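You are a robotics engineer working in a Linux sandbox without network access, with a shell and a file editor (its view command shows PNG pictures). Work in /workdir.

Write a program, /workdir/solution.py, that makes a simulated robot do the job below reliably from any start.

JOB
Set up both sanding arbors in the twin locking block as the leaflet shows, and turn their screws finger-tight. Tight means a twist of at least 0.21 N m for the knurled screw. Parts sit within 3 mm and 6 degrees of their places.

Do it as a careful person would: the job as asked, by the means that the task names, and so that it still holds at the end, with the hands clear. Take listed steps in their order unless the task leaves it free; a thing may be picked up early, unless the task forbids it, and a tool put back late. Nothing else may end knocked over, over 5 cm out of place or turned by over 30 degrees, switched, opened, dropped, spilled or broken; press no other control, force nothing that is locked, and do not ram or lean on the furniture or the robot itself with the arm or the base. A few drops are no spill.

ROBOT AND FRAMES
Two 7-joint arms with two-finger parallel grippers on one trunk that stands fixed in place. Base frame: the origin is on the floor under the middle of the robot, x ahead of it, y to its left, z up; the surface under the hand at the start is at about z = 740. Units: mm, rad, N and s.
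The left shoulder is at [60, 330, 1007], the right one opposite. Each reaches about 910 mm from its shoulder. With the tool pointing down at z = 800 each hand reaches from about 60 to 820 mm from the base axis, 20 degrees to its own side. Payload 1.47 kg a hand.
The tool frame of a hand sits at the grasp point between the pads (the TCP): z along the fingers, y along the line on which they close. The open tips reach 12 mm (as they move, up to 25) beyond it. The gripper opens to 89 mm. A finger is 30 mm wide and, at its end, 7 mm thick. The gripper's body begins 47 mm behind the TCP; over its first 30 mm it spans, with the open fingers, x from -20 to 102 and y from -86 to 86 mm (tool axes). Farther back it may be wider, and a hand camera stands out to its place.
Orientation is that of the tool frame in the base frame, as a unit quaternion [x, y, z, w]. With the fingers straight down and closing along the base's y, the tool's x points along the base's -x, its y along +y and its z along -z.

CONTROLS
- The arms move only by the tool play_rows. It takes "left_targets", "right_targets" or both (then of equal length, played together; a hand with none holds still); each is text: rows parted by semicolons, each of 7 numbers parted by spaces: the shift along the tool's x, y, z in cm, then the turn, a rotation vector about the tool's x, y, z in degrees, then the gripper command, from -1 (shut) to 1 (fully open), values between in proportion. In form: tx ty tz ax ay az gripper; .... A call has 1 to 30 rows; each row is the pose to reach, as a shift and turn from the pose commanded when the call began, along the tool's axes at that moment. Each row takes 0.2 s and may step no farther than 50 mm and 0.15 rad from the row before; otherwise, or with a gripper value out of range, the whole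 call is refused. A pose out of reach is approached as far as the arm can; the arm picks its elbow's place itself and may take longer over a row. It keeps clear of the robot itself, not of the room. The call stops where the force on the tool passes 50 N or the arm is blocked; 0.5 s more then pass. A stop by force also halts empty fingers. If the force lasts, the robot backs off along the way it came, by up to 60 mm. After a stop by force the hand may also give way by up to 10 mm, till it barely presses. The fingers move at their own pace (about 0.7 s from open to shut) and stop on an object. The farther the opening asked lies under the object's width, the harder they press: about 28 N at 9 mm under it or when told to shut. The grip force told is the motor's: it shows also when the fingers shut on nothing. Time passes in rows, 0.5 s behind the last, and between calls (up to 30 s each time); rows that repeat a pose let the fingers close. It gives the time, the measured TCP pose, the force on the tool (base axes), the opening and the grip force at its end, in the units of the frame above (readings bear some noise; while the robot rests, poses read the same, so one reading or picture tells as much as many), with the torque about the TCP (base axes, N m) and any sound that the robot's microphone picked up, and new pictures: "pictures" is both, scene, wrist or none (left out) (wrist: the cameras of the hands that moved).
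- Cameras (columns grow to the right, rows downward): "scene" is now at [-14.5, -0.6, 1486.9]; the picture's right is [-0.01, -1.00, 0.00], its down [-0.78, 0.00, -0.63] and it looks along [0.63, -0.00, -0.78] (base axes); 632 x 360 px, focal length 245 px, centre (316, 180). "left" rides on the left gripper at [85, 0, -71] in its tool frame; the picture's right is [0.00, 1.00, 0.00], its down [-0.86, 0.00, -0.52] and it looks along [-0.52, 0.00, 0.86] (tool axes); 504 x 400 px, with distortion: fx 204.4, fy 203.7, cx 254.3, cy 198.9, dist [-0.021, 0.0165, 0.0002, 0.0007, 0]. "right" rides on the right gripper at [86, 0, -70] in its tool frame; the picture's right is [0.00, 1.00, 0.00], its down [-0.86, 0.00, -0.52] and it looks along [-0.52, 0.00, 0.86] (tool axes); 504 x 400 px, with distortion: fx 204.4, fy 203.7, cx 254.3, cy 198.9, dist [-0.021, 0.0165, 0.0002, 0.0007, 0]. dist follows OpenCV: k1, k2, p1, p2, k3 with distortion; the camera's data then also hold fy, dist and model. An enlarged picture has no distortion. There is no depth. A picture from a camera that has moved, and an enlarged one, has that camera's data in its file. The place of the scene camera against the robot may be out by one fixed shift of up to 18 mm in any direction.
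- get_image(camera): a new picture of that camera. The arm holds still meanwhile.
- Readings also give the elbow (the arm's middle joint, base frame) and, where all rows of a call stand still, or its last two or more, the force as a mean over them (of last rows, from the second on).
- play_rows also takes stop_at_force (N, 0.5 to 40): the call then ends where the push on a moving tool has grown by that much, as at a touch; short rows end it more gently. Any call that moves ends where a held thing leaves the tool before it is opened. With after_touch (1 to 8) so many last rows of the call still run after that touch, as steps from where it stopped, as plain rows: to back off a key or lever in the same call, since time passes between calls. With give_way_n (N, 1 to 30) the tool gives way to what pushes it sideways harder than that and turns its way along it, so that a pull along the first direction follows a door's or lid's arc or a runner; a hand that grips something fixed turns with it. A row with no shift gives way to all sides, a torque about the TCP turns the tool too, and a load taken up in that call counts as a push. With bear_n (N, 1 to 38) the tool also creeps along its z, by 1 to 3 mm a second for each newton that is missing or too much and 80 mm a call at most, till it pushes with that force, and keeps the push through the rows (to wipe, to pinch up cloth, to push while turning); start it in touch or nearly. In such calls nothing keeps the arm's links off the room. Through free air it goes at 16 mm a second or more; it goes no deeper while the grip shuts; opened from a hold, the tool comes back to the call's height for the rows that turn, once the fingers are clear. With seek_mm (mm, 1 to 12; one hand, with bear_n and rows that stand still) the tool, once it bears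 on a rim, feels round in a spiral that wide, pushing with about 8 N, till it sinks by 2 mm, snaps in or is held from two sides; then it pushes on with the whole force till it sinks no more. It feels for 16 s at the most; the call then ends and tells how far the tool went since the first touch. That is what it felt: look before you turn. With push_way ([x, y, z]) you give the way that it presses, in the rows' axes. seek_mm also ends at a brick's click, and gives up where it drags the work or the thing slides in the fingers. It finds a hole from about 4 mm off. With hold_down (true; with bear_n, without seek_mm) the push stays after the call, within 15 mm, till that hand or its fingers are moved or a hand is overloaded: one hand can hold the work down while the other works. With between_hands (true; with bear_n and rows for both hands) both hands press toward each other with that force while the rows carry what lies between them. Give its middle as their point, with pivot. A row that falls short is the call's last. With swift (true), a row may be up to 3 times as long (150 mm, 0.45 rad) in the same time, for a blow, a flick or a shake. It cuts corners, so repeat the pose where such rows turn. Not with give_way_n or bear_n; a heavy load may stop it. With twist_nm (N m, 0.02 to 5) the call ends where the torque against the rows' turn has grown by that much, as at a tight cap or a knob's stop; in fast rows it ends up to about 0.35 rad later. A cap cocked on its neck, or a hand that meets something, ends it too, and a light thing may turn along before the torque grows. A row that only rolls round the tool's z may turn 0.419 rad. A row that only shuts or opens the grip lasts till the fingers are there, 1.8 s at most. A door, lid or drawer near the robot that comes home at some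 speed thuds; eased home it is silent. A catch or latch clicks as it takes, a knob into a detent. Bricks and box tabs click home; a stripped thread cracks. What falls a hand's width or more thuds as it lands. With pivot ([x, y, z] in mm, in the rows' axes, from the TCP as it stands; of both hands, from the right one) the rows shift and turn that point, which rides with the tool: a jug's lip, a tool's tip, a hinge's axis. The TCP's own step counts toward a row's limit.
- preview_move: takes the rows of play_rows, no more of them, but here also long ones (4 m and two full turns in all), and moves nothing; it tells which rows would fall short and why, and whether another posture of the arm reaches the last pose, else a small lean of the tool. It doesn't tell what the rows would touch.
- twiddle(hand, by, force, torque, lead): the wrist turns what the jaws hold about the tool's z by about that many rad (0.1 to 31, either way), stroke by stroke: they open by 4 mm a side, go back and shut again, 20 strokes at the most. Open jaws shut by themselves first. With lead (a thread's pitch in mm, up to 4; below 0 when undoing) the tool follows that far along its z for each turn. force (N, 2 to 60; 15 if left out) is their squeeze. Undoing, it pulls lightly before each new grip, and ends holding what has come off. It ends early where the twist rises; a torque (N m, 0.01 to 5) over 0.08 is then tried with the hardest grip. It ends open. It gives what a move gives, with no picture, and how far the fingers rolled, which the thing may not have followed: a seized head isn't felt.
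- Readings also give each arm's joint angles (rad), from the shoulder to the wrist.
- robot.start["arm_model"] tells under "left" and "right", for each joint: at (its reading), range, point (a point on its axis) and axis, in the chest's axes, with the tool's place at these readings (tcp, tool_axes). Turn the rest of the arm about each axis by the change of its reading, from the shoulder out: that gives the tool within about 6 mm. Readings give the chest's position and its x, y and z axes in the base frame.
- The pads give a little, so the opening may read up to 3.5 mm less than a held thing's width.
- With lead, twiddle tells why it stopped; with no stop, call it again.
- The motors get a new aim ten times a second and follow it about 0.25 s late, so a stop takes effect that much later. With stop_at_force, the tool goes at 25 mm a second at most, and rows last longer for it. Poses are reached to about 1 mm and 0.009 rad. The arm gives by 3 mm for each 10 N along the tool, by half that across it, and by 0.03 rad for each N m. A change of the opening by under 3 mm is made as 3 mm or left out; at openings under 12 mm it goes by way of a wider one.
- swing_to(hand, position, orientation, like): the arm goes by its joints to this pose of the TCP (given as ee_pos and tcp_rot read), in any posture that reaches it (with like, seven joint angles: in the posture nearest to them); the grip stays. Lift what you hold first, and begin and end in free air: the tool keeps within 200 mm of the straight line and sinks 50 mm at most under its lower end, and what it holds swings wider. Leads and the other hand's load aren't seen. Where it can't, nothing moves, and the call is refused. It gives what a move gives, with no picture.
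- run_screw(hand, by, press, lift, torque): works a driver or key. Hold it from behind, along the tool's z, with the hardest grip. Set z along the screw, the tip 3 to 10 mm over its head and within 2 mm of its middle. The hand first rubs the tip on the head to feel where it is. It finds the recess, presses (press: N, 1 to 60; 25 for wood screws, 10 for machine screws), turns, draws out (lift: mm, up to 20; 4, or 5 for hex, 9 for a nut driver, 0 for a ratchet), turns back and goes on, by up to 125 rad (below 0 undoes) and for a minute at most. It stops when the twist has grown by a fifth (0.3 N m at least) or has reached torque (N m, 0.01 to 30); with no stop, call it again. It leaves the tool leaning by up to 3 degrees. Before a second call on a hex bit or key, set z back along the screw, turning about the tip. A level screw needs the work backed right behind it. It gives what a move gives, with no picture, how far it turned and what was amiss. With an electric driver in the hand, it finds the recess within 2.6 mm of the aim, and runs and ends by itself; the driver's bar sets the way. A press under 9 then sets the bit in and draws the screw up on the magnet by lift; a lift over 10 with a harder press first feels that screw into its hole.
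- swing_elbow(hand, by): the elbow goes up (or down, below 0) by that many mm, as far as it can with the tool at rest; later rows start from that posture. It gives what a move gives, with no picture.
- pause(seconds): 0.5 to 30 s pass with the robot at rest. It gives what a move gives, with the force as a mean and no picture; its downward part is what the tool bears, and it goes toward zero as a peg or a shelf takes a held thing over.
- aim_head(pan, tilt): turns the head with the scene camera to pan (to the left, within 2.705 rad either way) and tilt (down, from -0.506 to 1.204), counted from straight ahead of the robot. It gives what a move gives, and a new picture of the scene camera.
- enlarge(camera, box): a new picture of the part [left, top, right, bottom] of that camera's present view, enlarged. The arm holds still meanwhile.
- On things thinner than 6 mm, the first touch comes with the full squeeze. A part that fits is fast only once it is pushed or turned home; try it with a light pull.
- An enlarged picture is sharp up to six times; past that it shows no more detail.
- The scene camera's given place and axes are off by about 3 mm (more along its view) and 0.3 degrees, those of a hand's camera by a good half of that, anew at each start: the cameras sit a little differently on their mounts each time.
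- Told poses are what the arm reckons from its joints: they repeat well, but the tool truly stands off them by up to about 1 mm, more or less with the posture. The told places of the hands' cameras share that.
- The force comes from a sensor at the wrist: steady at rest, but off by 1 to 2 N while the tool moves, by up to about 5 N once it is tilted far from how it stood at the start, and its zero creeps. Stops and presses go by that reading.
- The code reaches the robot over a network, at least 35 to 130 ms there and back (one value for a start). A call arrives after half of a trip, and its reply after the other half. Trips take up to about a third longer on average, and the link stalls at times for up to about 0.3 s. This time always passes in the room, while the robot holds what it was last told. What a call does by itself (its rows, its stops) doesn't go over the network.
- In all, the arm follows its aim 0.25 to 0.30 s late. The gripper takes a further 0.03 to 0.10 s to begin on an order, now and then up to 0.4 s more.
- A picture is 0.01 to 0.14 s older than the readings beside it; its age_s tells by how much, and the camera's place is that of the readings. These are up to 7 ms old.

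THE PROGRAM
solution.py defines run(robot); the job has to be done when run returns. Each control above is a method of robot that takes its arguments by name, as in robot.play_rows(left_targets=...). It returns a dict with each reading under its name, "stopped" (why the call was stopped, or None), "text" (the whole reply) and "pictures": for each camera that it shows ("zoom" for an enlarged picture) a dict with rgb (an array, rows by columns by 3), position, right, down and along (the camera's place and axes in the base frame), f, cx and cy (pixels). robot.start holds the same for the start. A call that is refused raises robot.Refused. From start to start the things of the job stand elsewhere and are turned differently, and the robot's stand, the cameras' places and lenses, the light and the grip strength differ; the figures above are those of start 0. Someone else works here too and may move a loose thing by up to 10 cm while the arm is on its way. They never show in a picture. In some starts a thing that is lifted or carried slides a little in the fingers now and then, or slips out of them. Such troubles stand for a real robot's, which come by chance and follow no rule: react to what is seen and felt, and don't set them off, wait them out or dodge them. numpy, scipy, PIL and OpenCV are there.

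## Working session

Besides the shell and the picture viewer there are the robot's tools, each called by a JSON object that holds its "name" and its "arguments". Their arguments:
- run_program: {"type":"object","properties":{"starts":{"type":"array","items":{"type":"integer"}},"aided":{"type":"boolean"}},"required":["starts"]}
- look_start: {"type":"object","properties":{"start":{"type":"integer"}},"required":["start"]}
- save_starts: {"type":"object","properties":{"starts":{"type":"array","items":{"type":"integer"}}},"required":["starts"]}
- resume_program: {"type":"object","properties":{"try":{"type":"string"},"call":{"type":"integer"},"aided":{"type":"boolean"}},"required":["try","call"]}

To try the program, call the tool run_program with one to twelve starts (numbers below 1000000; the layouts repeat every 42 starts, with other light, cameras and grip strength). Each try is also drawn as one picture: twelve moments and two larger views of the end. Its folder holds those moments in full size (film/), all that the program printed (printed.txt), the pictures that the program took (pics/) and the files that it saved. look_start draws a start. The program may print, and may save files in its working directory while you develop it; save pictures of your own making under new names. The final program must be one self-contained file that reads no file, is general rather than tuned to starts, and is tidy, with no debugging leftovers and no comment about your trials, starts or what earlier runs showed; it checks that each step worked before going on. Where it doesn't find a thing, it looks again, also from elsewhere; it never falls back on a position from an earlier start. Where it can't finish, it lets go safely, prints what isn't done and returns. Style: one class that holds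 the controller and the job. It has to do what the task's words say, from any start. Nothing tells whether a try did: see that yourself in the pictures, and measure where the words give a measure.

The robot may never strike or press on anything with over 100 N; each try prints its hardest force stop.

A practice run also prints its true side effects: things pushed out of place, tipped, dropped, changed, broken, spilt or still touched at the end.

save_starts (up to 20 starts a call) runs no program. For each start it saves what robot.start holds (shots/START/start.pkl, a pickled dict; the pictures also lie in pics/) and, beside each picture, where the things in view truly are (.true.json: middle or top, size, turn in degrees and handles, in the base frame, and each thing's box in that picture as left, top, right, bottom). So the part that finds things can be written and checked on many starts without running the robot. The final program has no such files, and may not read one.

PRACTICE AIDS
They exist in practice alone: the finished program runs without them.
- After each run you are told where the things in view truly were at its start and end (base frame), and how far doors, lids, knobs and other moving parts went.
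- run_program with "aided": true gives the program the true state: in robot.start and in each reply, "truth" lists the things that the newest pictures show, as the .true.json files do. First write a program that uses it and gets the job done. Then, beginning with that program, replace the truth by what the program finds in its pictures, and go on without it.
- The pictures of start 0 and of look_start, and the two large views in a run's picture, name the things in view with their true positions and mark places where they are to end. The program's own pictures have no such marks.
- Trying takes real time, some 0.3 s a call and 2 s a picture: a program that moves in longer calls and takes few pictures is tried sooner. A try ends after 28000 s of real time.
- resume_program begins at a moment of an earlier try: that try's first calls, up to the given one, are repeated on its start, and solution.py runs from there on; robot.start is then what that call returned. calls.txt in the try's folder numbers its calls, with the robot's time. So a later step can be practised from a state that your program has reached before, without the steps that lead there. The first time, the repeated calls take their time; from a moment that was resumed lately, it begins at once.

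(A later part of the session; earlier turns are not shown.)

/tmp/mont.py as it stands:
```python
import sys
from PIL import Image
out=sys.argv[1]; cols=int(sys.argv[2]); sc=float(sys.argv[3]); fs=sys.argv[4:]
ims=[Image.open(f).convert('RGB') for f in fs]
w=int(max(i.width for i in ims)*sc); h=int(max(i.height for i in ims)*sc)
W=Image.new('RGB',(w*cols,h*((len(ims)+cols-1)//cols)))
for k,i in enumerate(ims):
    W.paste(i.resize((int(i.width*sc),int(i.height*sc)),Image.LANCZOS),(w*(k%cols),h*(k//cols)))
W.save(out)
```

{"name": "run_program", "arguments": {"starts": [0,1,2,3,5,6,7,8,10,11]}}

```text
start 0: the program ran to its end; ended at 1280 s after 604 calls; force stops 0; side effects: none; picture: runs/017_start0/film.png
truly, at the start (base frame, mm): long arbor middle [568.0, 267.0, 835.0], turned -66.0 degrees; black distance ring middle [509.0, -66.0, 747.0], turned 103.0 degrees; guide bearing middle [426.0, 178.0, 746.0], turned 125.0 degrees; silver distance ring middle [481.0, -137.0, 744.0], turned 116.0 degrees; red sanding drum middle [441.0, -310.0, 750.0], turned 104.0 degrees; cup washer middle [549.0, 155.0, 745.0], turned 97.0 degrees; long arbor middle [651.0, 303.0, 835.0], turned -41.0 degrees; silver distance ring middle [466.0, 24.0, 744.0], turned 81.0 degrees; blue sanding drum middle [434.0, -205.0, 750.0], turned 88.0 degrees; silver distance ring middle [425.0, -71.0, 744.0], turned 105.0 degrees; green polishing drum middle [528.0, -259.0, 749.0], turned 85.0 degrees; cup washer middle [500.0, 94.0, 745.0], turned 95.0 degrees; knurled screw middle [644.0, -221.0, 764.0], turned 67.0 degrees; knurled screw middle [620.0, -276.0, 764.0], turned 67.0 degrees; arbor stand middle [609.0, 285.0, 780.0], turned -66.0 degrees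; scrap tray middle [518.0, 473.0, 755.0], turned -90.0 degrees
truly, at the end (base frame, mm): long arbor middle [598.0, -83.0, 843.0], turned -95.0 degrees; black distance ring middle [598.0, 49.0, 877.0], turned 120.0 degrees; guide bearing middle [598.0, 49.0, 891.0], turned 112.0 degrees; silver distance ring middle [598.0, -83.0, 903.0], turned 59.0 degrees; red sanding drum middle [598.0, 49.0, 916.0], turned 161.0 degrees; cup washer middle [598.0, -83.0, 930.0], turned 103.0 degrees; long arbor middle [598.0, 50.0, 843.0], turned -95.0 degrees; silver distance ring middle [598.0, 49.0, 901.0], turned 82.0 degrees; blue sanding drum middle [598.0, -83.0, 889.0], turned 84.0 degrees; silver distance ring middle [598.0, -83.0, 874.0], turned 86.0 degrees; green polishing drum middle [598.0, -83.0, 917.0], turned 53.0 degrees; cup washer middle [598.0, 49.0, 930.0], turned 82.0 degrees; knurled screw middle [598.0, -83.0, 934.0], turned -39.0 degrees; knurled screw middle [598.0, 50.0, 934.0], turned 2.0 degrees; brown mailer left inner wall middle [348.0, -524.0, 741.0], turned to 0.0 degrees (shut 90.0, open 0.0); left sprung finger middle [537.0, 620.0, 849.0], turned to -0.0 degrees (shut 0.0, open 16.0)
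truly, parts that move: left sprung finger turns from 0 (shut) to 16 (open) degrees: -0 at the start, -0 to -0 on the way, -0 at the end; brown mailer left inner wall turns from 90 (shut) to 0 (open) degrees: 0 at the start, 0 to 0 on the way, 0 at the end; brown mailer left wall top turns from 90 (shut) to 0 (open) degrees: 0 at the start, 0 to 0 on the way, 0 at the end

start 1: the program ran to its end; ended at 1135 s after 539 calls; force stops 0; side effects: none; picture: runs/017_start1/film.png
truly, at the start (base frame, mm): long arbor middle [485.0, 242.0, 835.0], turned -85.0 degrees; black distance ring middle [483.0, -79.0, 747.0], turned 95.0 degrees; guide bearing middle [441.0, 145.0, 746.0], turned 95.0 degrees; silver distance ring middle [423.0, -97.0, 744.0], turned 82.0 degrees; red sanding drum middle [422.0, -283.0, 750.0], turned 98.0 degrees; cup washer middle [512.0, 71.0, 745.0], turned 98.0 degrees; long arbor middle [575.0, 250.0, 835.0], turned -60.0 degrees; silver distance ring middle [559.0, 155.0, 744.0], turned 117.0 degrees; blue sanding drum middle [434.0, -170.0, 750.0], turned 72.0 degrees; silver distance ring middle [410.0, -31.0, 744.0], turned 102.0 degrees; green polishing drum middle [518.0, -312.0, 749.0], turned 117.0 degrees; cup washer middle [488.0, -20.0, 745.0], turned 109.0 degrees; knurled screw middle [629.0, -205.0, 764.0], turned 66.0 degrees; knurled screw middle [605.0, -259.0, 764.0], turned 66.0 degrees; arbor stand middle [530.0, 246.0, 780.0], turned -85.0 degrees; scrap tray middle [518.0, 473.0, 755.0], turned -90.0 degrees
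truly, at the end (base frame, mm): long arbor middle [598.0, 50.0, 843.0], turned -95.0 degrees; black distance ring middle [598.0, 50.0, 877.0], turned 104.0 degrees; guide bearing middle [598.0, 50.0, 891.0], turned 43.0 degrees; silver distance ring middle [598.0, 50.0, 901.0], turned 75.0 degrees; red sanding drum middle [598.0, 50.0, 916.0], turned 112.0 degrees; cup washer middle [598.0, -83.0, 930.0], turned 99.0 degrees; long arbor middle [598.0, -82.0, 843.0], turned -95.0 degrees; silver distance ring middle [598.0, -82.0, 903.0], turned 175.0 degrees; blue sanding drum middle [598.0, -83.0, 889.0], turned 77.0 degrees; silver distance ring middle [598.0, -83.0, 874.0], turned 80.0 degrees; green polishing drum middle [598.0, -82.0, 916.0], turned 126.0 degrees; cup washer middle [598.0, 50.0, 930.0], turned 93.0 degrees; knurled screw middle [598.0, -82.0, 934.0], turned -37.0 degrees; knurled screw middle [598.0, 50.0, 934.0], turned -9.0 degrees; brown mailer left inner wall middle [348.0, -524.0, 741.0], turned to 0.0 degrees (shut 90.0, open 0.0); left sprung finger middle [537.0, 620.0, 849.0], turned to -0.0 degrees (shut 0.0, open 16.0)
truly, parts that move: left sprung finger turns from 0 (shut) to 16 (open) degrees: -0 at the start, -0 to -0 on the way, -0 at the end; brown mailer left inner wall turns from 90 (shut) to 0 (open) degrees: 0 at the start, 0 to 0 on the way, 0 at the end; brown mailer left wall top turns from 90 (shut) to 0 (open) degrees: 0 at the start, 0 to 0 on the way, 0 at the end

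start 2: the program ran to its end; ended at 417 s after 242 calls; force stops 0; side effects: none; picture: runs/017_start2/film.png
truly, at the start (base frame, mm): long arbor middle [436.0, 242.0, 835.0], turned -84.0 degrees; black distance ring middle [510.0, -71.0, 747.0], turned 78.0 degrees; guide bearing middle [436.0, 104.0, 746.0], turned 105.0 degrees; silver distance ring middle [494.0, -143.0, 744.0], turned 96.0 degrees; red sanding drum middle [446.0, -325.0, 750.0], turned 118.0 degrees; cup washer middle [520.0, 127.0, 745.0], turned 126.0 degrees; long arbor middle [525.0, 252.0, 835.0], turned -59.0 degrees; silver distance ring middle [418.0, 22.0, 744.0], turned 118.0 degrees; blue sanding drum middle [428.0, -221.0, 750.0], turned 81.0 degrees; silver distance ring middle [419.0, -117.0, 744.0], turned 107.0 degrees; green polishing drum middle [545.0, -281.0, 749.0], turned 84.0 degrees; cup washer middle [485.0, 34.0, 745.0], turned 89.0 degrees; knurled screw middle [625.0, -253.0, 764.0], turned 88.0 degrees; knurled screw middle [623.0, -313.0, 764.0], turned 88.0 degrees; arbor stand middle [480.0, 247.0, 780.0], turned -84.0 degrees; screw stand middle [624.0, -283.0, 753.0], turned -92.0 degrees
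truly, at the end (base frame, mm): long arbor middle [598.0, 49.0, 843.0], turned -90.0 degrees; black distance ring middle [532.0, -58.0, 747.0], turned 57.0 degrees; guide bearing middle [436.0, 104.0, 746.0], turned 105.0 degrees; silver distance ring middle [494.0, -143.0, 744.0], turned 96.0 degrees; red sanding drum middle [446.0, -325.0, 750.0], turned 118.0 degrees; cup washer middle [520.0, 127.0, 745.0], turned 126.0 degrees; long arbor middle [599.0, -83.0, 843.0], turned -90.0 degrees; silver distance ring middle [418.0, 22.0, 744.0], turned 118.0 degrees; blue sanding drum middle [428.0, -221.0, 750.0], turned 81.0 degrees; silver distance ring middle [419.0, -117.0, 744.0], turned 107.0 degrees; green polishing drum middle [545.0, -281.0, 749.0], turned 84.0 degrees; cup washer middle [485.0, 34.0, 745.0], turned 89.0 degrees; knurled screw middle [625.0, -253.0, 764.0], turned 88.0 degrees; knurled screw middle [623.0, -313.0, 764.0], turned 88.0 degrees; arbor stand middle [480.0, 247.0, 780.0], turned -84.0 degrees; brown mailer left inner wall middle [348.0, -524.0, 741.0], turned to 0.0 degrees (shut 90.0, open 0.0)
truly, parts that move: left sprung finger turns from 0 (shut) to 16 (open) degrees: -0 at the start, -0 to -0 on the way, -0 at the end; brown mailer left inner wall turns from 90 (shut) to 0 (open) degrees: 0 at the start, 0 to 0 on the way, 0 at the end
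Stopped: the black ring for arbor A: the black ring is no longer there. Not done: black ring on A, bearing on A, silver ring on B, blue drum on B, silver ring on A, red drum on A, silver ring on B, green drum on B, washer on A, washer on B, screw on A, screw on B

start 3: the program ran to its end; ended at 1307 s after 688 calls; force stops 0; side effects: none; picture: runs/017_start3/film.png
truly, at the start (base frame, mm): long arbor middle [470.0, 241.0, 835.0], turned -91.0 degrees; black distance ring middle [500.0, -76.0, 747.0], turned 114.0 degrees; guide bearing middle [443.0, 109.0, 746.0], turned 103.0 degrees; silver distance ring middle [543.0, -190.0, 744.0], turned 95.0 degrees; red sanding drum middle [448.0, -292.0, 750.0], turned 88.0 degrees; cup washer middle [619.0, 155.0, 745.0], turned 110.0 degrees; long arbor middle [560.0, 239.0, 835.0], turned -66.0 degrees; silver distance ring middle [409.0, 30.0, 744.0], turned 105.0 degrees; blue sanding drum middle [424.0, -138.0, 750.0], turned 92.0 degrees; silver distance ring middle [402.0, -70.0, 744.0], turned 89.0 degrees; green polishing drum middle [541.0, -285.0, 749.0], turned 108.0 degrees; cup washer middle [498.0, 31.0, 745.0], turned 60.0 degrees; knurled screw middle [642.0, -198.0, 764.0], turned 79.0 degrees; knurled screw middle [630.0, -257.0, 764.0], turned 79.0 degrees; arbor stand middle [515.0, 240.0, 780.0], turned -91.0 degrees; screw stand middle [636.0, -227.0, 753.0], turned -101.0 degrees
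truly, at the end (base frame, mm): long arbor middle [598.0, 50.0, 843.0], turned -95.0 degrees; black distance ring middle [598.0, 50.0, 877.0], turned 128.0 degrees; guide bearing middle [598.0, 49.0, 891.0], turned 118.0 degrees; silver distance ring middle [598.0, -83.0, 903.0], turned 159.0 degrees; red sanding drum middle [598.0, 49.0, 916.0], turned 103.0 degrees; cup washer middle [598.0, -84.0, 931.0], turned 126.0 degrees; long arbor middle [598.0, -83.0, 843.0], turned -87.0 degrees; silver distance ring middle [598.0, 49.0, 901.0], turned 105.0 degrees; blue sanding drum middle [598.0, -83.0, 889.0], turned 90.0 degrees; silver distance ring middle [598.0, -83.0, 874.0], turned 128.0 degrees; green polishing drum middle [598.0, -83.0, 917.0], turned 131.0 degrees; cup washer middle [598.0, 49.0, 930.0], turned 35.0 degrees; knurled screw middle [737.0, -76.0, 750.0], turned 149.0 degrees; knurled screw middle [598.0, 50.0, 934.0], turned -14.0 degrees; brown mailer left inner wall middle [348.0, -524.0, 741.0], turned to 0.0 degrees (shut 90.0, open 0.0); left sprung finger middle [537.0, 620.0, 849.0], turned to -0.0 degrees (shut 0.0, open 16.0)
truly, parts that move: left sprung finger turns from 0 (shut) to 16 (open) degrees: -0 at the start, -0 to -0 on the way, -0 at the end; brown mailer left inner wall turns from 90 (shut) to 0 (open) degrees: 0 at the start, 0 to 0 on the way, 0 at the end; brown mailer left wall top turns from 90 (shut) to 0 (open) degrees: 0 at the start, 0 to 0 on the way, 0 at the end
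Stopped: the screw for arbor B: the screw is no longer there. Not done: screw on B

start 5: the program ran to its end; ended at 1082 s after 510 calls; force stops 0; side effects: none; picture: runs/017_start5/film.png
truly, at the start (base frame, mm): long arbor middle [441.0, 265.0, 835.0], turned -77.0 degrees; black distance ring middle [499.0, -58.0, 747.0], turned 68.0 degrees; guide bearing middle [521.0, 169.0, 746.0], turned 106.0 degrees; silver distance ring middle [438.0, -115.0, 744.0], turned 83.0 degrees; red sanding drum middle [433.0, -316.0, 750.0], turned 86.0 degrees; cup washer middle [510.0, 89.0, 745.0], turned 87.0 degrees; long arbor middle [528.0, 285.0, 835.0], turned -52.0 degrees; silver distance ring middle [425.0, 22.0, 744.0], turned 87.0 degrees; blue sanding drum middle [434.0, -190.0, 750.0], turned 91.0 degrees; silver distance ring middle [410.0, -57.0, 744.0], turned 76.0 degrees; green polishing drum middle [522.0, -217.0, 749.0], turned 120.0 degrees; cup washer middle [482.0, 0.0, 745.0], turned 81.0 degrees; knurled screw middle [631.0, -266.0, 764.0], turned 108.0 degrees; knurled screw middle [649.0, -323.0, 764.0], turned 108.0 degrees; arbor stand middle [484.0, 275.0, 780.0], turned -77.0 degrees; screw stand middle [640.0, -295.0, 753.0], turned -72.0 degrees
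truly, at the end (base frame, mm): long arbor middle [598.0, 50.0, 843.0], turned -95.0 degrees; black distance ring middle [598.0, 50.0, 877.0], turned 65.0 degrees; guide bearing middle [598.0, 50.0, 891.0], turned 30.0 degrees; silver distance ring middle [598.0, -83.0, 903.0], turned 73.0 degrees; red sanding drum middle [598.0, 50.0, 916.0], turned 109.0 degrees; cup washer middle [598.0, -83.0, 930.0], turned 101.0 degrees; long arbor middle [598.0, -83.0, 843.0], turned -95.0 degrees; silver distance ring middle [598.0, 50.0, 901.0], turned 91.0 degrees; blue sanding drum middle [598.0, -83.0, 889.0], turned 117.0 degrees; silver distance ring middle [598.0, -83.0, 874.0], turned 62.0 degrees; green polishing drum middle [598.0, -83.0, 917.0], turned 122.0 degrees; cup washer middle [598.0, 50.0, 931.0], turned 79.0 degrees; knurled screw middle [598.0, -83.0, 934.0], turned 20.0 degrees; knurled screw middle [598.0, 50.0, 934.0], turned 48.0 degrees; arbor stand middle [484.0, 275.0, 780.0], turned -77.0 degrees; brown mailer left inner wall middle [348.0, -524.0, 741.0], turned to 0.0 degrees (shut 90.0, open 0.0)
truly, parts that move: left sprung finger turns from 0 (shut) to 16 (open) degrees: -0 at the start, -0 to -0 on the way, -0 at the end; brown mailer left inner wall turns from 90 (shut) to 0 (open) degrees: 0 at the start, 0 to 0 on the way, 0 at the end; brown mailer left wall top turns from 90 (shut) to 0 (open) degrees: 0 at the start, 0 to 0 on the way, 0 at the end; brown mailer left lid wing turns from 90 (shut) to 0 (open) degrees: 0 at the start, 0 to 0 on the way, 0 at the end

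start 6: the program ran to its end; ended at 1033 s after 486 calls; force stops 0; side effects: none; picture: runs/017_start6/film.png
truly, at the start (base frame, mm): long arbor middle [480.0, 250.0, 835.0], turned -63.0 degrees; black distance ring middle [489.0, -64.0, 747.0], turned 87.0 degrees; guide bearing middle [426.0, 148.0, 746.0], turned 85.0 degrees; silver distance ring middle [494.0, -136.0, 744.0], turned 75.0 degrees; red sanding drum middle [509.0, -342.0, 750.0], turned 89.0 degrees; cup washer middle [490.0, 78.0, 745.0], turned 117.0 degrees; long arbor middle [560.0, 290.0, 835.0], turned -38.0 degrees; silver distance ring middle [418.0, 36.0, 744.0], turned 107.0 degrees; blue sanding drum middle [432.0, -209.0, 750.0], turned 71.0 degrees; silver distance ring middle [428.0, -79.0, 744.0], turned 76.0 degrees; green polishing drum middle [527.0, -235.0, 749.0], turned 96.0 degrees; cup washer middle [509.0, -7.0, 745.0], turned 92.0 degrees; knurled screw middle [614.0, -211.0, 764.0], turned 94.0 degrees; knurled screw middle [618.0, -271.0, 764.0], turned 94.0 degrees; arbor stand middle [520.0, 270.0, 780.0], turned -63.0 degrees; screw stand middle [616.0, -241.0, 753.0], turned -86.0 degrees
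truly, at the end (base frame, mm): long arbor middle [598.0, -83.0, 843.0], turned -95.0 degrees; black distance ring middle [598.0, 50.0, 877.0], turned 74.0 degrees; guide bearing middle [598.0, 50.0, 891.0], turned 71.0 degrees; silver distance ring middle [598.0, -83.0, 903.0], turned 65.0 degrees; red sanding drum middle [598.0, 50.0, 916.0], turned 111.0 degrees; cup washer middle [598.0, 50.0, 930.0], turned 103.0 degrees; long arbor middle [598.0, 50.0, 843.0], turned -95.0 degrees; silver distance ring middle [598.0, 50.0, 901.0], turned 107.0 degrees; blue sanding drum middle [598.0, -83.0, 889.0], turned 68.0 degrees; silver distance ring middle [598.0, -83.0, 874.0], turned 58.0 degrees; green polishing drum middle [598.0, -83.0, 916.0], turned 95.0 degrees; cup washer middle [598.0, -83.0, 930.0], turned 80.0 degrees; knurled screw middle [598.0, -83.0, 934.0], turned -37.0 degrees; knurled screw middle [598.0, 50.0, 934.0], turned 51.0 degrees; brown mailer left inner wall middle [348.0, -524.0, 741.0], turned to 0.0 degrees (shut 90.0, open 0.0); left sprung finger middle [537.0, 620.0, 849.0], turned to -0.0 degrees (shut 0.0, open 16.0)
truly, parts that move: left sprung finger turns from 0 (shut) to 16 (open) degrees: -0 at the start, -0 to -0 on the way, -0 at the end; brown mailer left inner wall turns from 90 (shut) to 0 (open) degrees: 0 at the start, 0 to 0 on the way, 0 at the end; brown mailer left wall top turns from 90 (shut) to 0 (open) degrees: 0 at the start, 0 to 0 on the way, 0 at the end

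start 7: the program ran to its end; ended at 204 s after 114 calls; force stops 0; side effects: none; picture: runs/017_start7/film.png
truly, at the start (base frame, mm): long arbor middle [495.0, 251.0, 835.0], turned -63.0 degrees; black distance ring middle [499.0, -53.0, 747.0], turned 119.0 degrees; guide bearing middle [444.0, 127.0, 746.0], turned 66.0 degrees; silver distance ring middle [534.0, -203.0, 744.0], turned 103.0 degrees; red sanding drum middle [423.0, -319.0, 750.0], turned 97.0 degrees; cup washer middle [530.0, 159.0, 745.0], turned 102.0 degrees; long arbor middle [575.0, 292.0, 835.0], turned -38.0 degrees; silver distance ring middle [420.0, 15.0, 744.0], turned 80.0 degrees; blue sanding drum middle [448.0, -216.0, 750.0], turned 81.0 degrees; silver distance ring middle [476.0, -115.0, 744.0], turned 78.0 degrees; green polishing drum middle [521.0, -315.0, 749.0], turned 85.0 degrees; cup washer middle [486.0, 23.0, 745.0], turned 89.0 degrees; knurled screw middle [613.0, -228.0, 764.0], turned 107.0 degrees; knurled screw middle [631.0, -285.0, 764.0], turned 107.0 degrees; arbor stand middle [535.0, 272.0, 780.0], turned -63.0 degrees; screw stand middle [622.0, -256.0, 753.0], turned -73.0 degrees
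truly, at the end (base frame, mm): long arbor middle [598.0, -83.0, 843.0], turned -93.0 degrees; black distance ring middle [499.0, -53.0, 747.0], turned 119.0 degrees; guide bearing middle [444.0, 127.0, 746.0], turned 66.0 degrees; silver distance ring middle [534.0, -203.0, 744.0], turned 103.0 degrees; red sanding drum middle [423.0, -319.0, 750.0], turned 97.0 degrees; cup washer middle [530.0, 159.0, 745.0], turned 102.0 degrees; long arbor middle [599.0, 49.0, 843.0], turned -90.0 degrees; silver distance ring middle [420.0, 15.0, 744.0], turned 80.0 degrees; blue sanding drum middle [448.0, -216.0, 750.0], turned 81.0 degrees; silver distance ring middle [476.0, -115.0, 744.0], turned 78.0 degrees; green polishing drum middle [521.0, -315.0, 749.0], turned 85.0 degrees; cup washer middle [486.0, 23.0, 745.0], turned 89.0 degrees; knurled screw middle [613.0, -228.0, 764.0], turned 107.0 degrees; knurled screw middle [631.0, -285.0, 764.0], turned 107.0 degrees; brown mailer left inner wall middle [348.0, -524.0, 741.0], turned to 0.0 degrees (shut 90.0, open 0.0); left sprung finger middle [537.0, 620.0, 849.0], turned to -0.0 degrees (shut 0.0, open 16.0)
truly, parts that move: left sprung finger turns from 0 (shut) to 16 (open) degrees: -0 at the start, -0 to -0 on the way, -0 at the end; brown mailer left inner wall turns from 90 (shut) to 0 (open) degrees: 0 at the start, 0 to 0 on the way, 0 at the end; brown mailer left wall top turns from 90 (shut) to 0 (open) degrees: 0 at the start, 0 to 0 on the way, 0 at the end
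Stopped: no black ring is to be seen. Not done: black ring on A, bearing on A, silver ring on B, blue drum on B, silver ring on A, red drum on A, silver ring on B, green drum on B, washer on A, washer on B, screw on A, screw on B

start 8: the program ran to its end; ended at 1183 s after 533 calls; force stops 0; side effects: none; picture: runs/017_start8/film.png
truly, at the start (base frame, mm): long arbor middle [511.0, 310.0, 835.0], turned -110.0 degrees; black distance ring middle [498.0, -58.0, 747.0], turned 78.0 degrees; guide bearing middle [441.0, 130.0, 746.0], turned 114.0 degrees; silver distance ring middle [506.0, -120.0, 744.0], turned 94.0 degrees; red sanding drum middle [423.0, -299.0, 750.0], turned 100.0 degrees; cup washer middle [554.0, 156.0, 745.0], turned 94.0 degrees; long arbor middle [596.0, 279.0, 835.0], turned -85.0 degrees; silver distance ring middle [437.0, 49.0, 744.0], turned 93.0 degrees; blue sanding drum middle [431.0, -168.0, 750.0], turned 119.0 degrees; silver distance ring middle [417.0, -21.0, 744.0], turned 93.0 degrees; green polishing drum middle [546.0, -215.0, 749.0], turned 99.0 degrees; cup washer middle [508.0, 10.0, 745.0], turned 124.0 degrees; knurled screw middle [642.0, -198.0, 764.0], turned 76.0 degrees; knurled screw middle [628.0, -256.0, 764.0], turned 76.0 degrees; arbor stand middle [554.0, 294.0, 780.0], turned -110.0 degrees; screw stand middle [635.0, -227.0, 753.0], turned -104.0 degrees
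truly, at the end (base frame, mm): long arbor middle [598.0, 49.0, 843.0], turned -95.0 degrees; black distance ring middle [598.0, 49.0, 877.0], turned 71.0 degrees; guide bearing middle [598.0, 48.0, 891.0], turned 102.0 degrees; silver distance ring middle [598.0, -83.0, 903.0], turned 66.0 degrees; red sanding drum middle [598.0, 49.0, 916.0], turned 167.0 degrees; cup washer middle [598.0, -83.0, 930.0], turned 153.0 degrees; long arbor middle [598.0, -83.0, 843.0], turned -95.0 degrees; silver distance ring middle [598.0, 49.0, 901.0], turned 89.0 degrees; blue sanding drum middle [598.0, -83.0, 889.0], turned 107.0 degrees; silver distance ring middle [598.0, -83.0, 874.0], turned 68.0 degrees; green polishing drum middle [598.0, -83.0, 916.0], turned 81.0 degrees; cup washer middle [598.0, 49.0, 930.0], turned 75.0 degrees; knurled screw middle [598.0, -83.0, 934.0], turned -39.0 degrees; knurled screw middle [598.0, 49.0, 934.0], turned -15.0 degrees; brown mailer left inner wall middle [348.0, -524.0, 741.0], turned to 0.0 degrees (shut 90.0, open 0.0); left sprung finger middle [537.0, 620.0, 849.0], turned to -0.0 degrees (shut 0.0, open 16.0)
truly, parts that move: left sprung finger turns from 0 (shut) to 16 (open) degrees: -0 at the start, -0 to -0 on the way, -0 at the end; brown mailer left inner wall turns from 90 (shut) to 0 (open) degrees: 0 at the start, 0 to 0 on the way, 0 at the end; brown mailer left wall top turns from 90 (shut) to 0 (open) degrees: 0 at the start, 0 to 0 on the way, 0 at the end

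start 10: the program ran to its end; ended at 1062 s after 489 calls; force stops 0; side effects: none; picture: runs/017_start10/film.png
truly, at the start (base frame, mm): long arbor middle [565.0, 288.0, 835.0], turned -85.0 degrees; black distance ring middle [493.0, -75.0, 747.0], turned 73.0 degrees; guide bearing middle [443.0, 107.0, 746.0], turned 66.0 degrees; silver distance ring middle [499.0, -134.0, 744.0], turned 94.0 degrees; red sanding drum middle [443.0, -295.0, 750.0], turned 79.0 degrees; cup washer middle [547.0, 165.0, 745.0], turned 103.0 degrees; long arbor middle [655.0, 297.0, 835.0], turned -60.0 degrees; silver distance ring middle [435.0, 13.0, 744.0], turned 86.0 degrees; blue sanding drum middle [420.0, -192.0, 750.0], turned 99.0 degrees; silver distance ring middle [412.0, -101.0, 744.0], turned 79.0 degrees; green polishing drum middle [527.0, -222.0, 749.0], turned 78.0 degrees; cup washer middle [508.0, 29.0, 745.0], turned 122.0 degrees; knurled screw middle [636.0, -253.0, 764.0], turned 74.0 degrees; knurled screw middle [619.0, -311.0, 764.0], turned 74.0 degrees; arbor stand middle [610.0, 293.0, 780.0], turned -85.0 degrees; scrap tray middle [518.0, 473.0, 755.0], turned -90.0 degrees
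truly, at the end (base frame, mm): long arbor middle [598.0, -83.0, 843.0], turned -95.0 degrees; black distance ring middle [598.0, 49.0, 877.0], turned 72.0 degrees; guide bearing middle [598.0, 49.0, 891.0], turned 71.0 degrees; red sanding drum middle [598.0, 49.0, 916.0], turned 95.0 degrees; cup washer middle [598.0, 49.0, 931.0], turned 37.0 degrees; long arbor middle [598.0, 49.0, 843.0], turned -95.0 degrees; silver distance ring middle [598.0, 49.0, 901.0], turned 85.0 degrees; blue sanding drum middle [598.0, -83.0, 889.0], turned 94.0 degrees; green polishing drum middle [598.0, -83.0, 917.0], turned 77.0 degrees; cup washer middle [598.0, -83.0, 930.0], turned 97.0 degrees; knurled screw middle [598.0, -83.0, 934.0], turned -38.0 degrees; knurled screw middle [598.0, 49.0, 934.0], turned 19.0 degrees; brown mailer left inner wall middle [348.0, -524.0, 741.0], turned to 0.0 degrees (shut 90.0, open 0.0); left sprung finger middle [537.0, 620.0, 849.0], turned to -0.0 degrees (shut 0.0, open 16.0); scrap tray middle [518.0, 473.0, 755.0], turned -90.0 degrees; brown mailer left wall top middle [348.0, -557.0, 741.0], turned to 0.0 degrees (shut 90.0, open 0.0)
truly, parts that move: left sprung finger turns from 0 (shut) to 16 (open) degrees: -0 at the start, -0 to -0 on the way, -0 at the end; brown mailer left inner wall turns from 90 (shut) to 0 (open) degrees: 0 at the start, 0 to 0 on the way, 0 at the end; brown mailer left wall top turns from 90 (shut) to 0 (open) degrees: 0 at the start, 0 to 0 on the way, 0 at the end; brown mailer left lid wing turns from 90 (shut) to 0 (open) degrees: 0 at the start, 0 to 0 on the way, 0 at the end

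start 11: the program ran to its end; ended at 1039 s after 590 calls; force stops 0; side effects: none; picture: runs/017_start11/film.png
truly, at the start (base frame, mm): long arbor middle [487.0, 287.0, 835.0], turned -128.0 degrees; black distance ring middle [502.0, -42.0, 747.0], turned 95.0 degrees; guide bearing middle [449.0, 120.0, 746.0], turned 86.0 degrees; silver distance ring middle [500.0, -148.0, 744.0], turned 75.0 degrees; red sanding drum middle [428.0, -317.0, 750.0], turned 75.0 degrees; cup washer middle [510.0, 84.0, 745.0], turned 99.0 degrees; long arbor middle [558.0, 232.0, 835.0], turned -103.0 degrees; silver distance ring middle [432.0, 43.0, 744.0], turned 75.0 degrees; blue sanding drum middle [412.0, -170.0, 750.0], turned 92.0 degrees; silver distance ring middle [418.0, -51.0, 744.0], turned 90.0 degrees; green polishing drum middle [544.0, -302.0, 749.0], turned 112.0 degrees; cup washer middle [509.0, 18.0, 745.0], turned 76.0 degrees; knurled screw middle [640.0, -198.0, 764.0], turned 125.0 degrees; knurled screw middle [674.0, -247.0, 764.0], turned 125.0 degrees; arbor stand middle [523.0, 259.0, 780.0], turned -128.0 degrees; scrap tray middle [518.0, 473.0, 755.0], turned -90.0 degrees
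truly, at the end (base frame, mm): long arbor middle [598.0, 49.0, 843.0], turned -95.0 degrees; black distance ring middle [598.0, 49.0, 877.0], turned 107.0 degrees; guide bearing middle [598.0, 48.0, 891.0], turned 80.0 degrees; silver distance ring middle [598.0, -82.0, 903.0], turned 72.0 degrees; red sanding drum middle [598.0, 49.0, 916.0], turned 98.0 degrees; cup washer middle [598.0, -82.0, 931.0], turned 125.0 degrees; long arbor middle [598.0, -82.0, 843.0], turned -95.0 degrees; silver distance ring middle [598.0, 48.0, 901.0], turned 77.0 degrees; blue sanding drum middle [598.0, -82.0, 889.0], turned 86.0 degrees; silver distance ring middle [598.0, -82.0, 874.0], turned 72.0 degrees; green polishing drum middle [598.0, -82.0, 917.0], turned 91.0 degrees; cup washer middle [598.0, 48.0, 930.0], turned 36.0 degrees; knurled screw middle [598.0, 49.0, 934.0], turned 49.0 degrees; knurled screw middle [674.0, -247.0, 764.0], turned 125.0 degrees; brown mailer left inner wall middle [348.0, -524.0, 741.0], turned to 0.0 degrees (shut 90.0, open 0.0); left sprung finger middle [537.0, 620.0, 849.0], turned to -0.0 degrees (shut 0.0, open 16.0)
truly, parts that move: left sprung finger turns from 0 (shut) to 16 (open) degrees: -0 at the start, -0 to -0 on the way, -0 at the end; brown mailer left inner wall turns from 90 (shut) to 0 (open) degrees: 0 at the start, 0 to 0 on the way, 0 at the end; brown mailer left wall top turns from 90 (shut) to 0 (open) degrees: 0 at the start, 0 to 0 on the way, 0 at the end
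Stopped: the screw for arbor B: the right hand did not get where it was sent. Not done: screw on B
```

```bash
cd /workdir; for s in 0 1 2 3 5 6 7 8 10 11; do echo "== $s"; grep -h "SETBACK\|FIRM\|SOUND\|UNTANGLE\|pressed\|after twist\|NOT SEEN" runs/017_start$s/log.txt | grep -v "^\[[0-9]\] UNT" | cut -c1-90 | sed 's/SETBACK //' | tr '\n' ';' | cut -c1-1100; echo; done
```

```text
== 0
[261] pressed 12 1.19;[423] SOUND heard: thud;[437] Missing('the red drum is not on the spindle');[513] SOUND heard: thud;[525] Missing('the silver ring is not on the spindle');[579] left after twist 19.5;[583] left after twist 1.2;[628] left after twist 11.9;[631] left after twist 11.0;[634] left after twist 9.9;[637] left after twist 8.8;[730] Missing('the washer is not on the spindle');[799] Setback('the screw is no longer there');[1044] FIRM [0.34, 0.28, 0.32, 0.33, 0.41, 0.18];[1273] FIRM [0.25, 0.3, 0.3, 0.2, 0.3, 0.35];

== 1
[241] pressed 12 1.49;[243] pressed 24 1.69;[245] pressed 36 1.59;[246] pressed 36 1.19;[350] pressed 12 1.39;[351] pressed 24 1.29;[353] pressed 36 1.39;[354] pressed 36 1.39;[355] pressed 36 1.39;[399] left after twist 0.9;[413] pressed 12 1.39;[414] pressed 24 1.29;[415] pressed 36 1.19;[453] pressed 12 1.39;[454] pressed 24 1.39;[456] pressed 36 0.69;[500] pressed 12 1.39;[501] pressed 24 1.29;[502] pressed 36 1.29;[504] pressed 36 1.29;[505] pressed 36 1.29;[609] pressed 12 1.09;[908] FIRM [0.29, 0.25, 0.3, 0.32, 0.34, 0.37];[1128] FIRM [0.28, 0.35, 0.28, 0.31, 0.31, 0.37];

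== 2
[176] SOUND heard: thud;[191] Missing('the black ring is not on the spindle');[220] Missing('the fingers met something on the way down');[252] Missing('the fingers met something on the way down');[280] Missing('the hand met something on the way down');[316] Missing('the fingers met something on the way down');[343] Missing('the fingers met something on the way down');[372] Missing('the black ring is no longer there');[391] UNTANGLE right [1.101, -1.014, -0.749, 2.182, -0.632, 1.777, -2.072] [0.269, -0.623,;[409] Missing('the black ring is no longer there');

== 3
[234] left after twist 0.4;[837] FIRM [0.16, 0.32, 0.36, 0.33, 0.23, 0.25];[865] SOUND heard: thud;[876] Missing('the screw is not in the arbor');[952] Setback('the screw is no longer there');[982] Setback('the screw is no longer there');[1043] Setback('the screw is no longer there');[1108] Setback('the screw is no longer there');[1170] Setback('the screw is no longer there');[1237] Setback('the screw is no longer there');[1303] Setback('the screw is no longer there');

== 5
[325] Missing('the blue drum is no longer there');[850] FIRM [0.09, 0.19, 0.16, 0.25, 0.32, 0.31];[1075] FIRM [0.29, 0.28, 0.27, 0.22, 0.33, 0.41];

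== 6
[242] left after twist 0.4;[807] FIRM [0.33, 0.2, 0.12, 0.28, 0.38, 0.34];[1026] FIRM [0.23, 0.23, 0.23, 0.34, 0.3, 0.43];

== 7

== 8
[449] Missing('the fingers did not close on it');[917] FIRM [0.36, 0.32, 0.36, 0.33, 0.23, 0.23];[1142] FIRM [0.22, 0.23, 0.27, 0.27, 0.2, 0.21];[1176] FIRM [0.2, 0.25, 0.36, 0.29, 0.2, 0.31];

== 10
[246] left after twist 0.5;[834] FIRM [0.29, 0.3, 0.37, 0.26, 0.23, 0.34];[1055] FIRM [0.25, 0.24, 0.25, 0.3, 0.29, 0.35];

== 11
[492] left after twist 10.9;[495] left after twist 9.8;[498] left after twist 8.4;[501] left after twist 8.2;[821] FIRM [0.31, 0.3, 0.34, 0.25, 0.15, 0.34];[848] Setback('the right hand did not get where it was sent');[875] Setback('the right hand did not get where it was sent');[902] Setback('the right hand did not get where it was sent');[928] Setback('the right hand did not get where it was sent');[955] Setback('the right hand did not get where it was sent');[981] Setback('the right hand did not get where it was sent');[1007] Setback('the right hand did not get where it was sent');[1032] Setback('the right hand did not get where it was sent');
```

```bash
cd /workdir && for p in "0 423" "0 513" "2 176" "3 865"; do set -- $p; echo "== $p"; grep -B7 "^\[$2\] SOUND" runs/017_start$1/log.txt | grep "  \. [lr]\|grasp" | sed 's/ j \[[^]]*\]//; s/F \[[^]]*\] //' | cut -c1-130; done; echo; grep "^\[7[0-3][0-9]\]" runs/017_start0/log.txt | grep -v "locate\|stock"| sed 's/ j \[[^]]*\]//' | cut -c1-150 | tail -22; echo; grep "^\[8[3-4][0-9]\]" runs/017_start11/log.txt | grep -v "locate\|stock" | cut -c1-230 | tail -14
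```

```text
== 0 423
[420]   . r [442.9, -309.5, 765.8] yaw -17 Tz 0.02 w 54.4 8.4   
[423]   . r [441.7, -309.8, 948.0] yaw -17 Tz 0.01 w 50.9 0.1  stopped in row 10 (right hand): the held thing left the tool; the c
== 0 513
[509] grasp 36 35.5 27.9
[510]   . r [482.6, -136.4, 765.6] yaw 5 Tz 0.01 w 35.5 28.0   
[513]   . r [481.4, -136.8, 981.8] yaw 5 Tz 0.01 w 0.0 22.5  stopped in row 12 (right hand): the held thing left the tool; the com
== 2 176
[174]   . r [510.9, -70.4, 766.2] yaw -5 Tz 0.0 w 35.5 27.8   
[176]   . r [510.5, -70.6, 954.1] yaw -5 Tz 0.0 w 0.0 22.3  stopped in row 11 (right hand): the held thing left the tool; the comm
== 3 865
[861] grasp 28 28.1 27.8
[862]   . r [641.7, -197.9, 794.3] yaw -12 Tz 0.02 w 28.1 27.8   
[865]   . r [641.0, -197.4, 955.3] yaw -12 Tz 0.02 w 0.0 22.9  stopped in row 10 (right hand): the held thing left the tool; the c

[713]   . pic 80 left
[714]   . l [551.6, 157.3, 808.1] yaw 65 F [0.1, 0.2, 0.1] Tz 0.01 w 47.7 0.0   
[717]   . l [551.2, 157.6, 768.2] yaw 65 F [-0.3, 0.3, 0.4] Tz 0.02 w 47.7 0.0 {'stop_at_force': 6}  
[718]   . l [551.1, 157.7, 768.1] yaw 66 F [-0.4, 0.4, 0.4] Tz 0.04 w 33.9 27.6   
[718] grasp 34 33.9 27.6
[719]   . l [551.1, 157.6, 768.1] yaw 66 F [-0.8, 0.2, 0.4] Tz 0.04 w 33.9 27.5   
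[719]   . pic 81 left
[719] held washer expected [-0.19 -0.   18.35] seen [ 0.53  0.33 17.69] tilt -0.23 0.93
[720]   . l [552.2, 157.1, 862.2] yaw 66 F [-0.3, 0.0, 0.6] Tz 0.02 w 0.0 20.8  stopped in row 6 (left hand): the held thing left the tool; the comman
[720]   . newkey stopped in row 6 (left hand) the held thing left the tool; the commanded pose is now the measured one
[722]   . l [552.0, 157.2, 862.1] yaw 66 F [-0.1, -0.2, 0.4] Tz 0.01 w 45.4 0.1   
[724]   . l [552.0, 157.6, 981.2] yaw 66 F [0.0, 0.3, 0.0] Tz 0.02 w 45.4 0.1   
[725]   . l [552.4, 157.5, 1009.8] yaw 66 F [-0.7, 0.2, 0.0] Tz 0.04 w 65.6 0.0   
[728]   . l [598.4, -83.2, 1010.5] yaw 143 F [0.2, -0.3, 0.7] Tz 0.01 w 65.6 0.2   
[729]   . l [598.5, -83.4, 980.6] yaw 143 F [0.3, 0.0, -0.1] Tz 0.0 w 65.6 0.1   
[730]   . l [598.4, -83.4, 980.4] yaw 143 F [0.6, -0.1, 0.3] Tz 0.0 w 65.6 0.0   
[730]   . pic 82 left
[730] washer [ 4.3  -3.33 -0.  ]
[730] SETBACK Missing('the washer is not on the spindle')
[732]   . l [598.4, -83.6, 1008.7] yaw 143 F [0.2, -0.3, 0.5] Tz 0.02 w 65.6 0.0   
[738]   . l [520.2, 199.7, 1099.4] yaw 4 F [-0.2, 0.3, 0.3] Tz 0.02 w 88.3 0.0   
[738]   . pic 84 left

[833] spindle right B [598.62 -81.37 935.5 ]
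[834]   . r [596.9, -83.3, 1009.0] yaw 5 F [0.2, 0.3, -1.2] Tz 0.01 w 66.5 0.1 j [0.2, 0.4, 0.3, 1.4, -0.1, 1.4, -2.7]   
[836]   . r [675.0, -246.2, 1010.0] yaw -12 F [0.3, 0.5, -0.9] Tz 0.0 w 88.9 0.1 j [0.0, 0.5, 0.2, 1.2, -0.1, 1.4, -2.7]   
[836]   . pic 80 right
[836] plan screw right -3.33 -97.24 0.0 42
[840]   . r [675.1, -246.7, 990.4] yaw -97 F [0.1, 0.4, -0.9] Tz 0.02 w 41.4 0.1 j [0.2, 0.5, -0.0, 1.2, 0.0, 1.4, -1.3]   
[842]   . r [674.5, -246.3, 893.7] yaw -97 F [0.0, 0.4, -0.7] Tz 0.01 w 41.4 0.1 j [0.1, 0.6, -0.0, 1.5, 0.0, 1.1, -1.3]   
[845]   . r [675.8, -246.3, 843.9] yaw -97 F [-0.5, 0.2, 1.8] Tz 0.0 w 41.4 0.1 j [0.1, 0.6, -0.0, 1.5, 0.0, 1.0, -1.3] {'stop_at_force': 8}  
[845]   . pic 81 right
[846]   . r [678.3, -246.6, 842.6] yaw -97 F [1.8, -0.6, 9.3] Tz 0.0 w 42.9 2.6 j [0.1, 0.6, -0.0, 1.5, 0.0, 1.0, -1.3]   
[847]   . r [678.3, -246.5, 842.3] yaw -97 F [5.2, -1.1, 16.6] Tz -0.02 w 44.1 4.8 j [0.1, 0.6, -0.0, 1.5, 0.0, 1.0, -1.3]   
[848]   . r [678.7, -246.6, 841.7] yaw -97 F [8.9, -2.0, 24.6] Tz -0.15 w 45.2 8.3 j [0.1, 0.6, -0.0, 1.5, 0.0, 1.0, -1.3]   
[848] SETBACK Setback('the right hand did not get where it was sent')
[848] === STEP B screw
```

```bash
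cd /workdir
grep -n "pic \|SETBACK" runs/017_start3/log.txt | tail -42 | head -16 | tr '\n' ' '; echo; grep -n "pic \|stock" runs/017_start7/log.txt | cut -c1-420 | head -6; grep "^\[2[01][0-9]\]" runs/017_start2/log.txt | grep -v "locate\|stock"| sed 's/ j \[[^]]*\]//' | cut -c1-150 | tail -12
```

```text
852:[1061]   . pic 116 left 854:[1064]   . pic 117 right 859:[1071]   . pic 118 left 862:[1077]   . pic 119 right 867:[1086]   . pic 120 left 869:[1089]   . pic 121 right 876:[1102]   . pic 122 left 881:[1108]   . pic 123 left 883:[1108] SETBACK Setback('the screw is no longer there') 888:[1116]   . pic 125 right 893:[1120]   . pic 126 right 899:[1127]   . pic 127 left 901:[1129]   . pic 128 right 906:[1137]   . pic 129 left 909:[1143]   . pic 130 right 913:[1149]   . pic 131 left 
31:[10]   . pic 1 left
33:[13]   . pic 2 right
36:[18]   . pic 3 left
39:[25]   . pic 4 right
40:[25] stock [('bearing', [446.0, 125.0], 0.99), ('blue drum', [451.0, -220.0], 0.98), ('silver ring', [422.0, 13.0], 0.99), ('silver ring', [479.0, -118.0], 0.99), ('washer', [489.0, 21.0], 0.99), ('washer', [534.0, 157.0], 0.99), ('silver ring', [537.0, -206.0], 0.96), ('black ring', [502.0, -56.0], 0.8), ('screw', [617.0, -231.0], 0.6), ('silver ring', [650.0, 358.0], 0.44), ('silver ring', [542.0, 303.0], 0.36)]
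41:[25] stock [('red drum', [424.0, -320.0], 0.98), ('blue drum', [450.0, -218.0], 0.98), ('bearing', [446.0, 126.0], 0.96), ('green drum', [522.0, -317.0], 0.95), ('silver ring', [422.0, 14.0], 0.98), ('silver ring', [478.0, -117.0], 0.98), ('washer', [488.0, 22.0], 0.97), ('silver ring', [536.0, -206.0], 0.95), ('washer', [533.0, 158.0], 0.92)]
[202]   . r [519.8, -199.9, 1100.0] yaw -4 F [0.8, -0.2, 0.0] Tz -0.01 w 88.9 0.1   
[202]   . pic 31 right
[202] === STEP A black ring
[207]   . l [359.7, 399.8, 1078.7] yaw 33 F [0.0, 0.1, 0.5] Tz -0.01 w 88.5 0.0   
[210]   . r [533.0, -57.7, 1010.4] yaw 10 F [0.7, 0.0, -0.3] Tz 0.0 w 88.9 0.0   
[210]   . pic 32 right
[210] plan black ring right -16.31 9.94 0.0 50
[212]   . r [532.8, -57.7, 989.4] yaw 10 F [0.7, -0.3, -0.5] Tz 0.0 w 49.5 0.0   
[214]   . r [532.9, -57.5, 865.3] yaw 10 F [0.8, 0.2, -0.6] Tz 0.0 w 49.5 0.0   
[217]   . r [533.4, -57.9, 813.8] yaw 10 F [1.0, 0.2, -0.1] Tz 0.0 w 49.5 0.0 {'stop_at_force': 8}  
[217]   . pic 33 right
[218]   . r [532.6, -58.1, 806.2] yaw 10 F [0.8, 0.2, -0.1] Tz 0.01 w 49.5 0.1   
```

View /workdir/runs/017_start3/film.png

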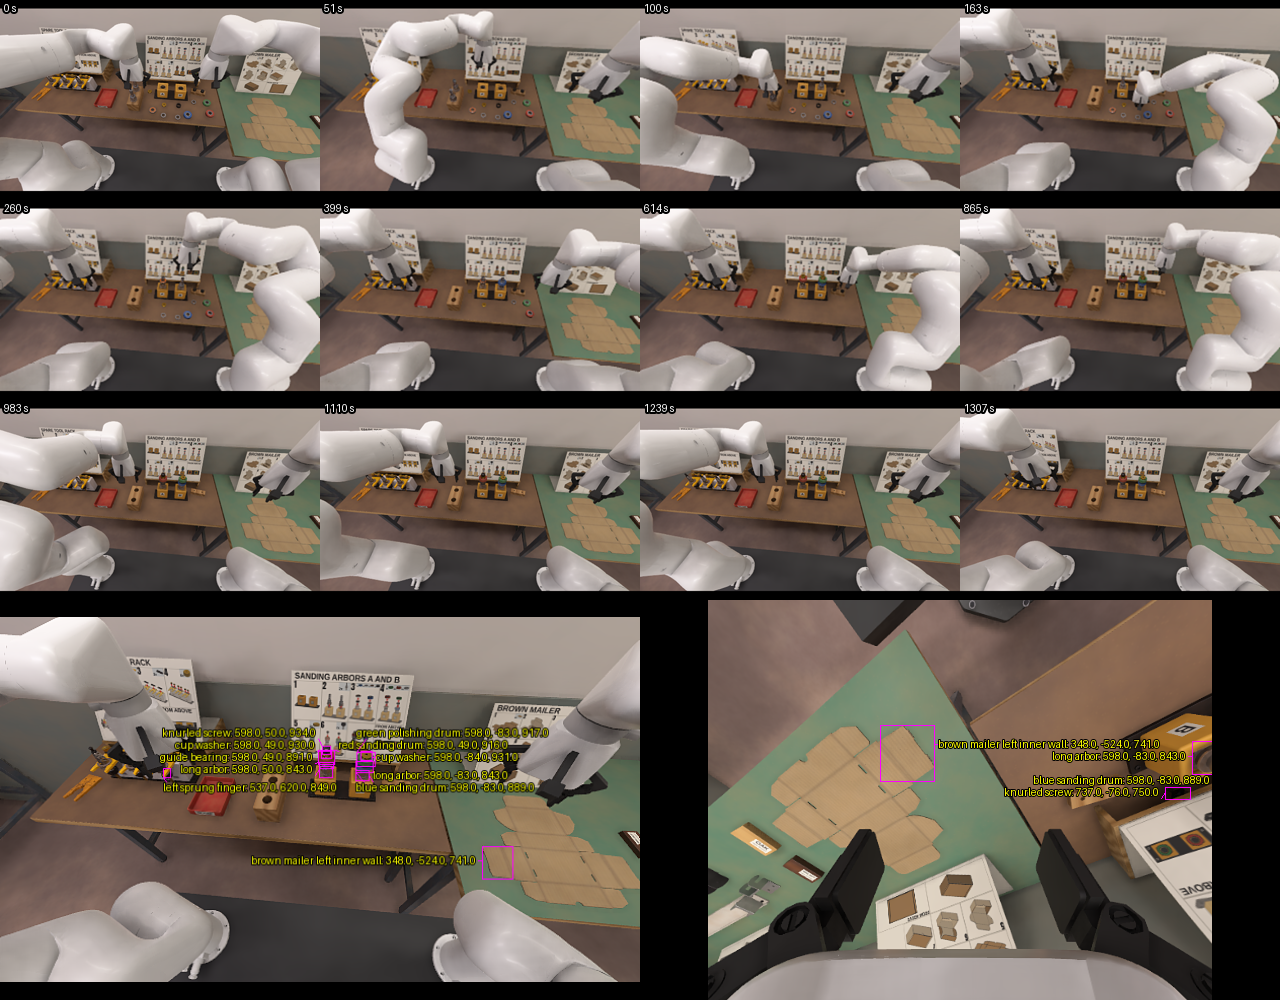

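```bash
cd /workdir && ls runs/017_start7/pics/*zoom.png | sort -V > /tmp/l7.txt; ls runs/017_start2/pics/*zoom.png | sort -V > /tmp/l2.txt; grep -n "pic \|SETBACK" runs/017_start2/log.txt | tail -16 | cut -d: -f2 | tr '\n' ' '; python3 /tmp/mont.py /tmp/m.png 3 0.85 $(sed -n '1p;2p;4p' /tmp/l7.txt) $(sed -n '32p;33p' /tmp/l2.txt) $(tail -3 /tmp/l2.txt | head -1); for s in 0; do grep "stock\|SETBACK" runs/017_start$s/log.txt | grep -A2 "not on the spindle" | cut -c1-330; done
```

```text
[316] SETBACK Missing('the fingers met something on the way down') [322]   . pic 50 left [324]   . pic 51 right [333]   . pic 52 left [340]   . pic 53 left [343] SETBACK Missing('the fingers met something on the way down') [348]   . pic 55 left [352]   . pic 56 right [359]   . pic 57 right [372]   . pic 58 right [372] SETBACK Missing('the black ring is no longer there') [382]   . pic 60 left [384]   . pic 61 right [398]   . pic 62 right [409]   . pic 63 right [409] SETBACK Missing('the black ring is no longer there') [437] SETBACK Missing('the red drum is not on the spindle')
[450] stock [('washer', [552.0, 154.0], 0.99), ('washer', [503.0, 93.0], 0.99)]
[450] stock [('red drum', [418.0, -406.0], 1.0), ('green drum', [530.0, -259.0], 0.99), ('silver ring', [483.0, -137.0], 0.99), ('screw', [622.0, -276.0], 0.73), ('screw', [646.0, -221.0], 0.68)]
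--
[525] SETBACK Missing('the silver ring is not on the spindle')
[536] stock [('washer', [503.0, 94.0], 0.99), ('washer', [552.0, 154.0], 0.99)]
[536] stock [('green drum', [530.0, -259.0], 0.99), ('silver ring', [483.0, -138.0], 1.0), ('screw', [622.0, -277.0], 0.7), ('screw', [646.0, -221.0], 0.67), ('washer', [503.0, 84.0], 0.39)]
--
[730] SETBACK Missing('the washer is not on the spindle')
[741] stock [('bearing', [693.0, 324.0], 0.53), ('washer', [539.0, 167.0], 0.99)]
[741] stock [('screw', [621.0, -276.0], 0.76), ('screw', [645.0, -221.0], 0.73)]
```

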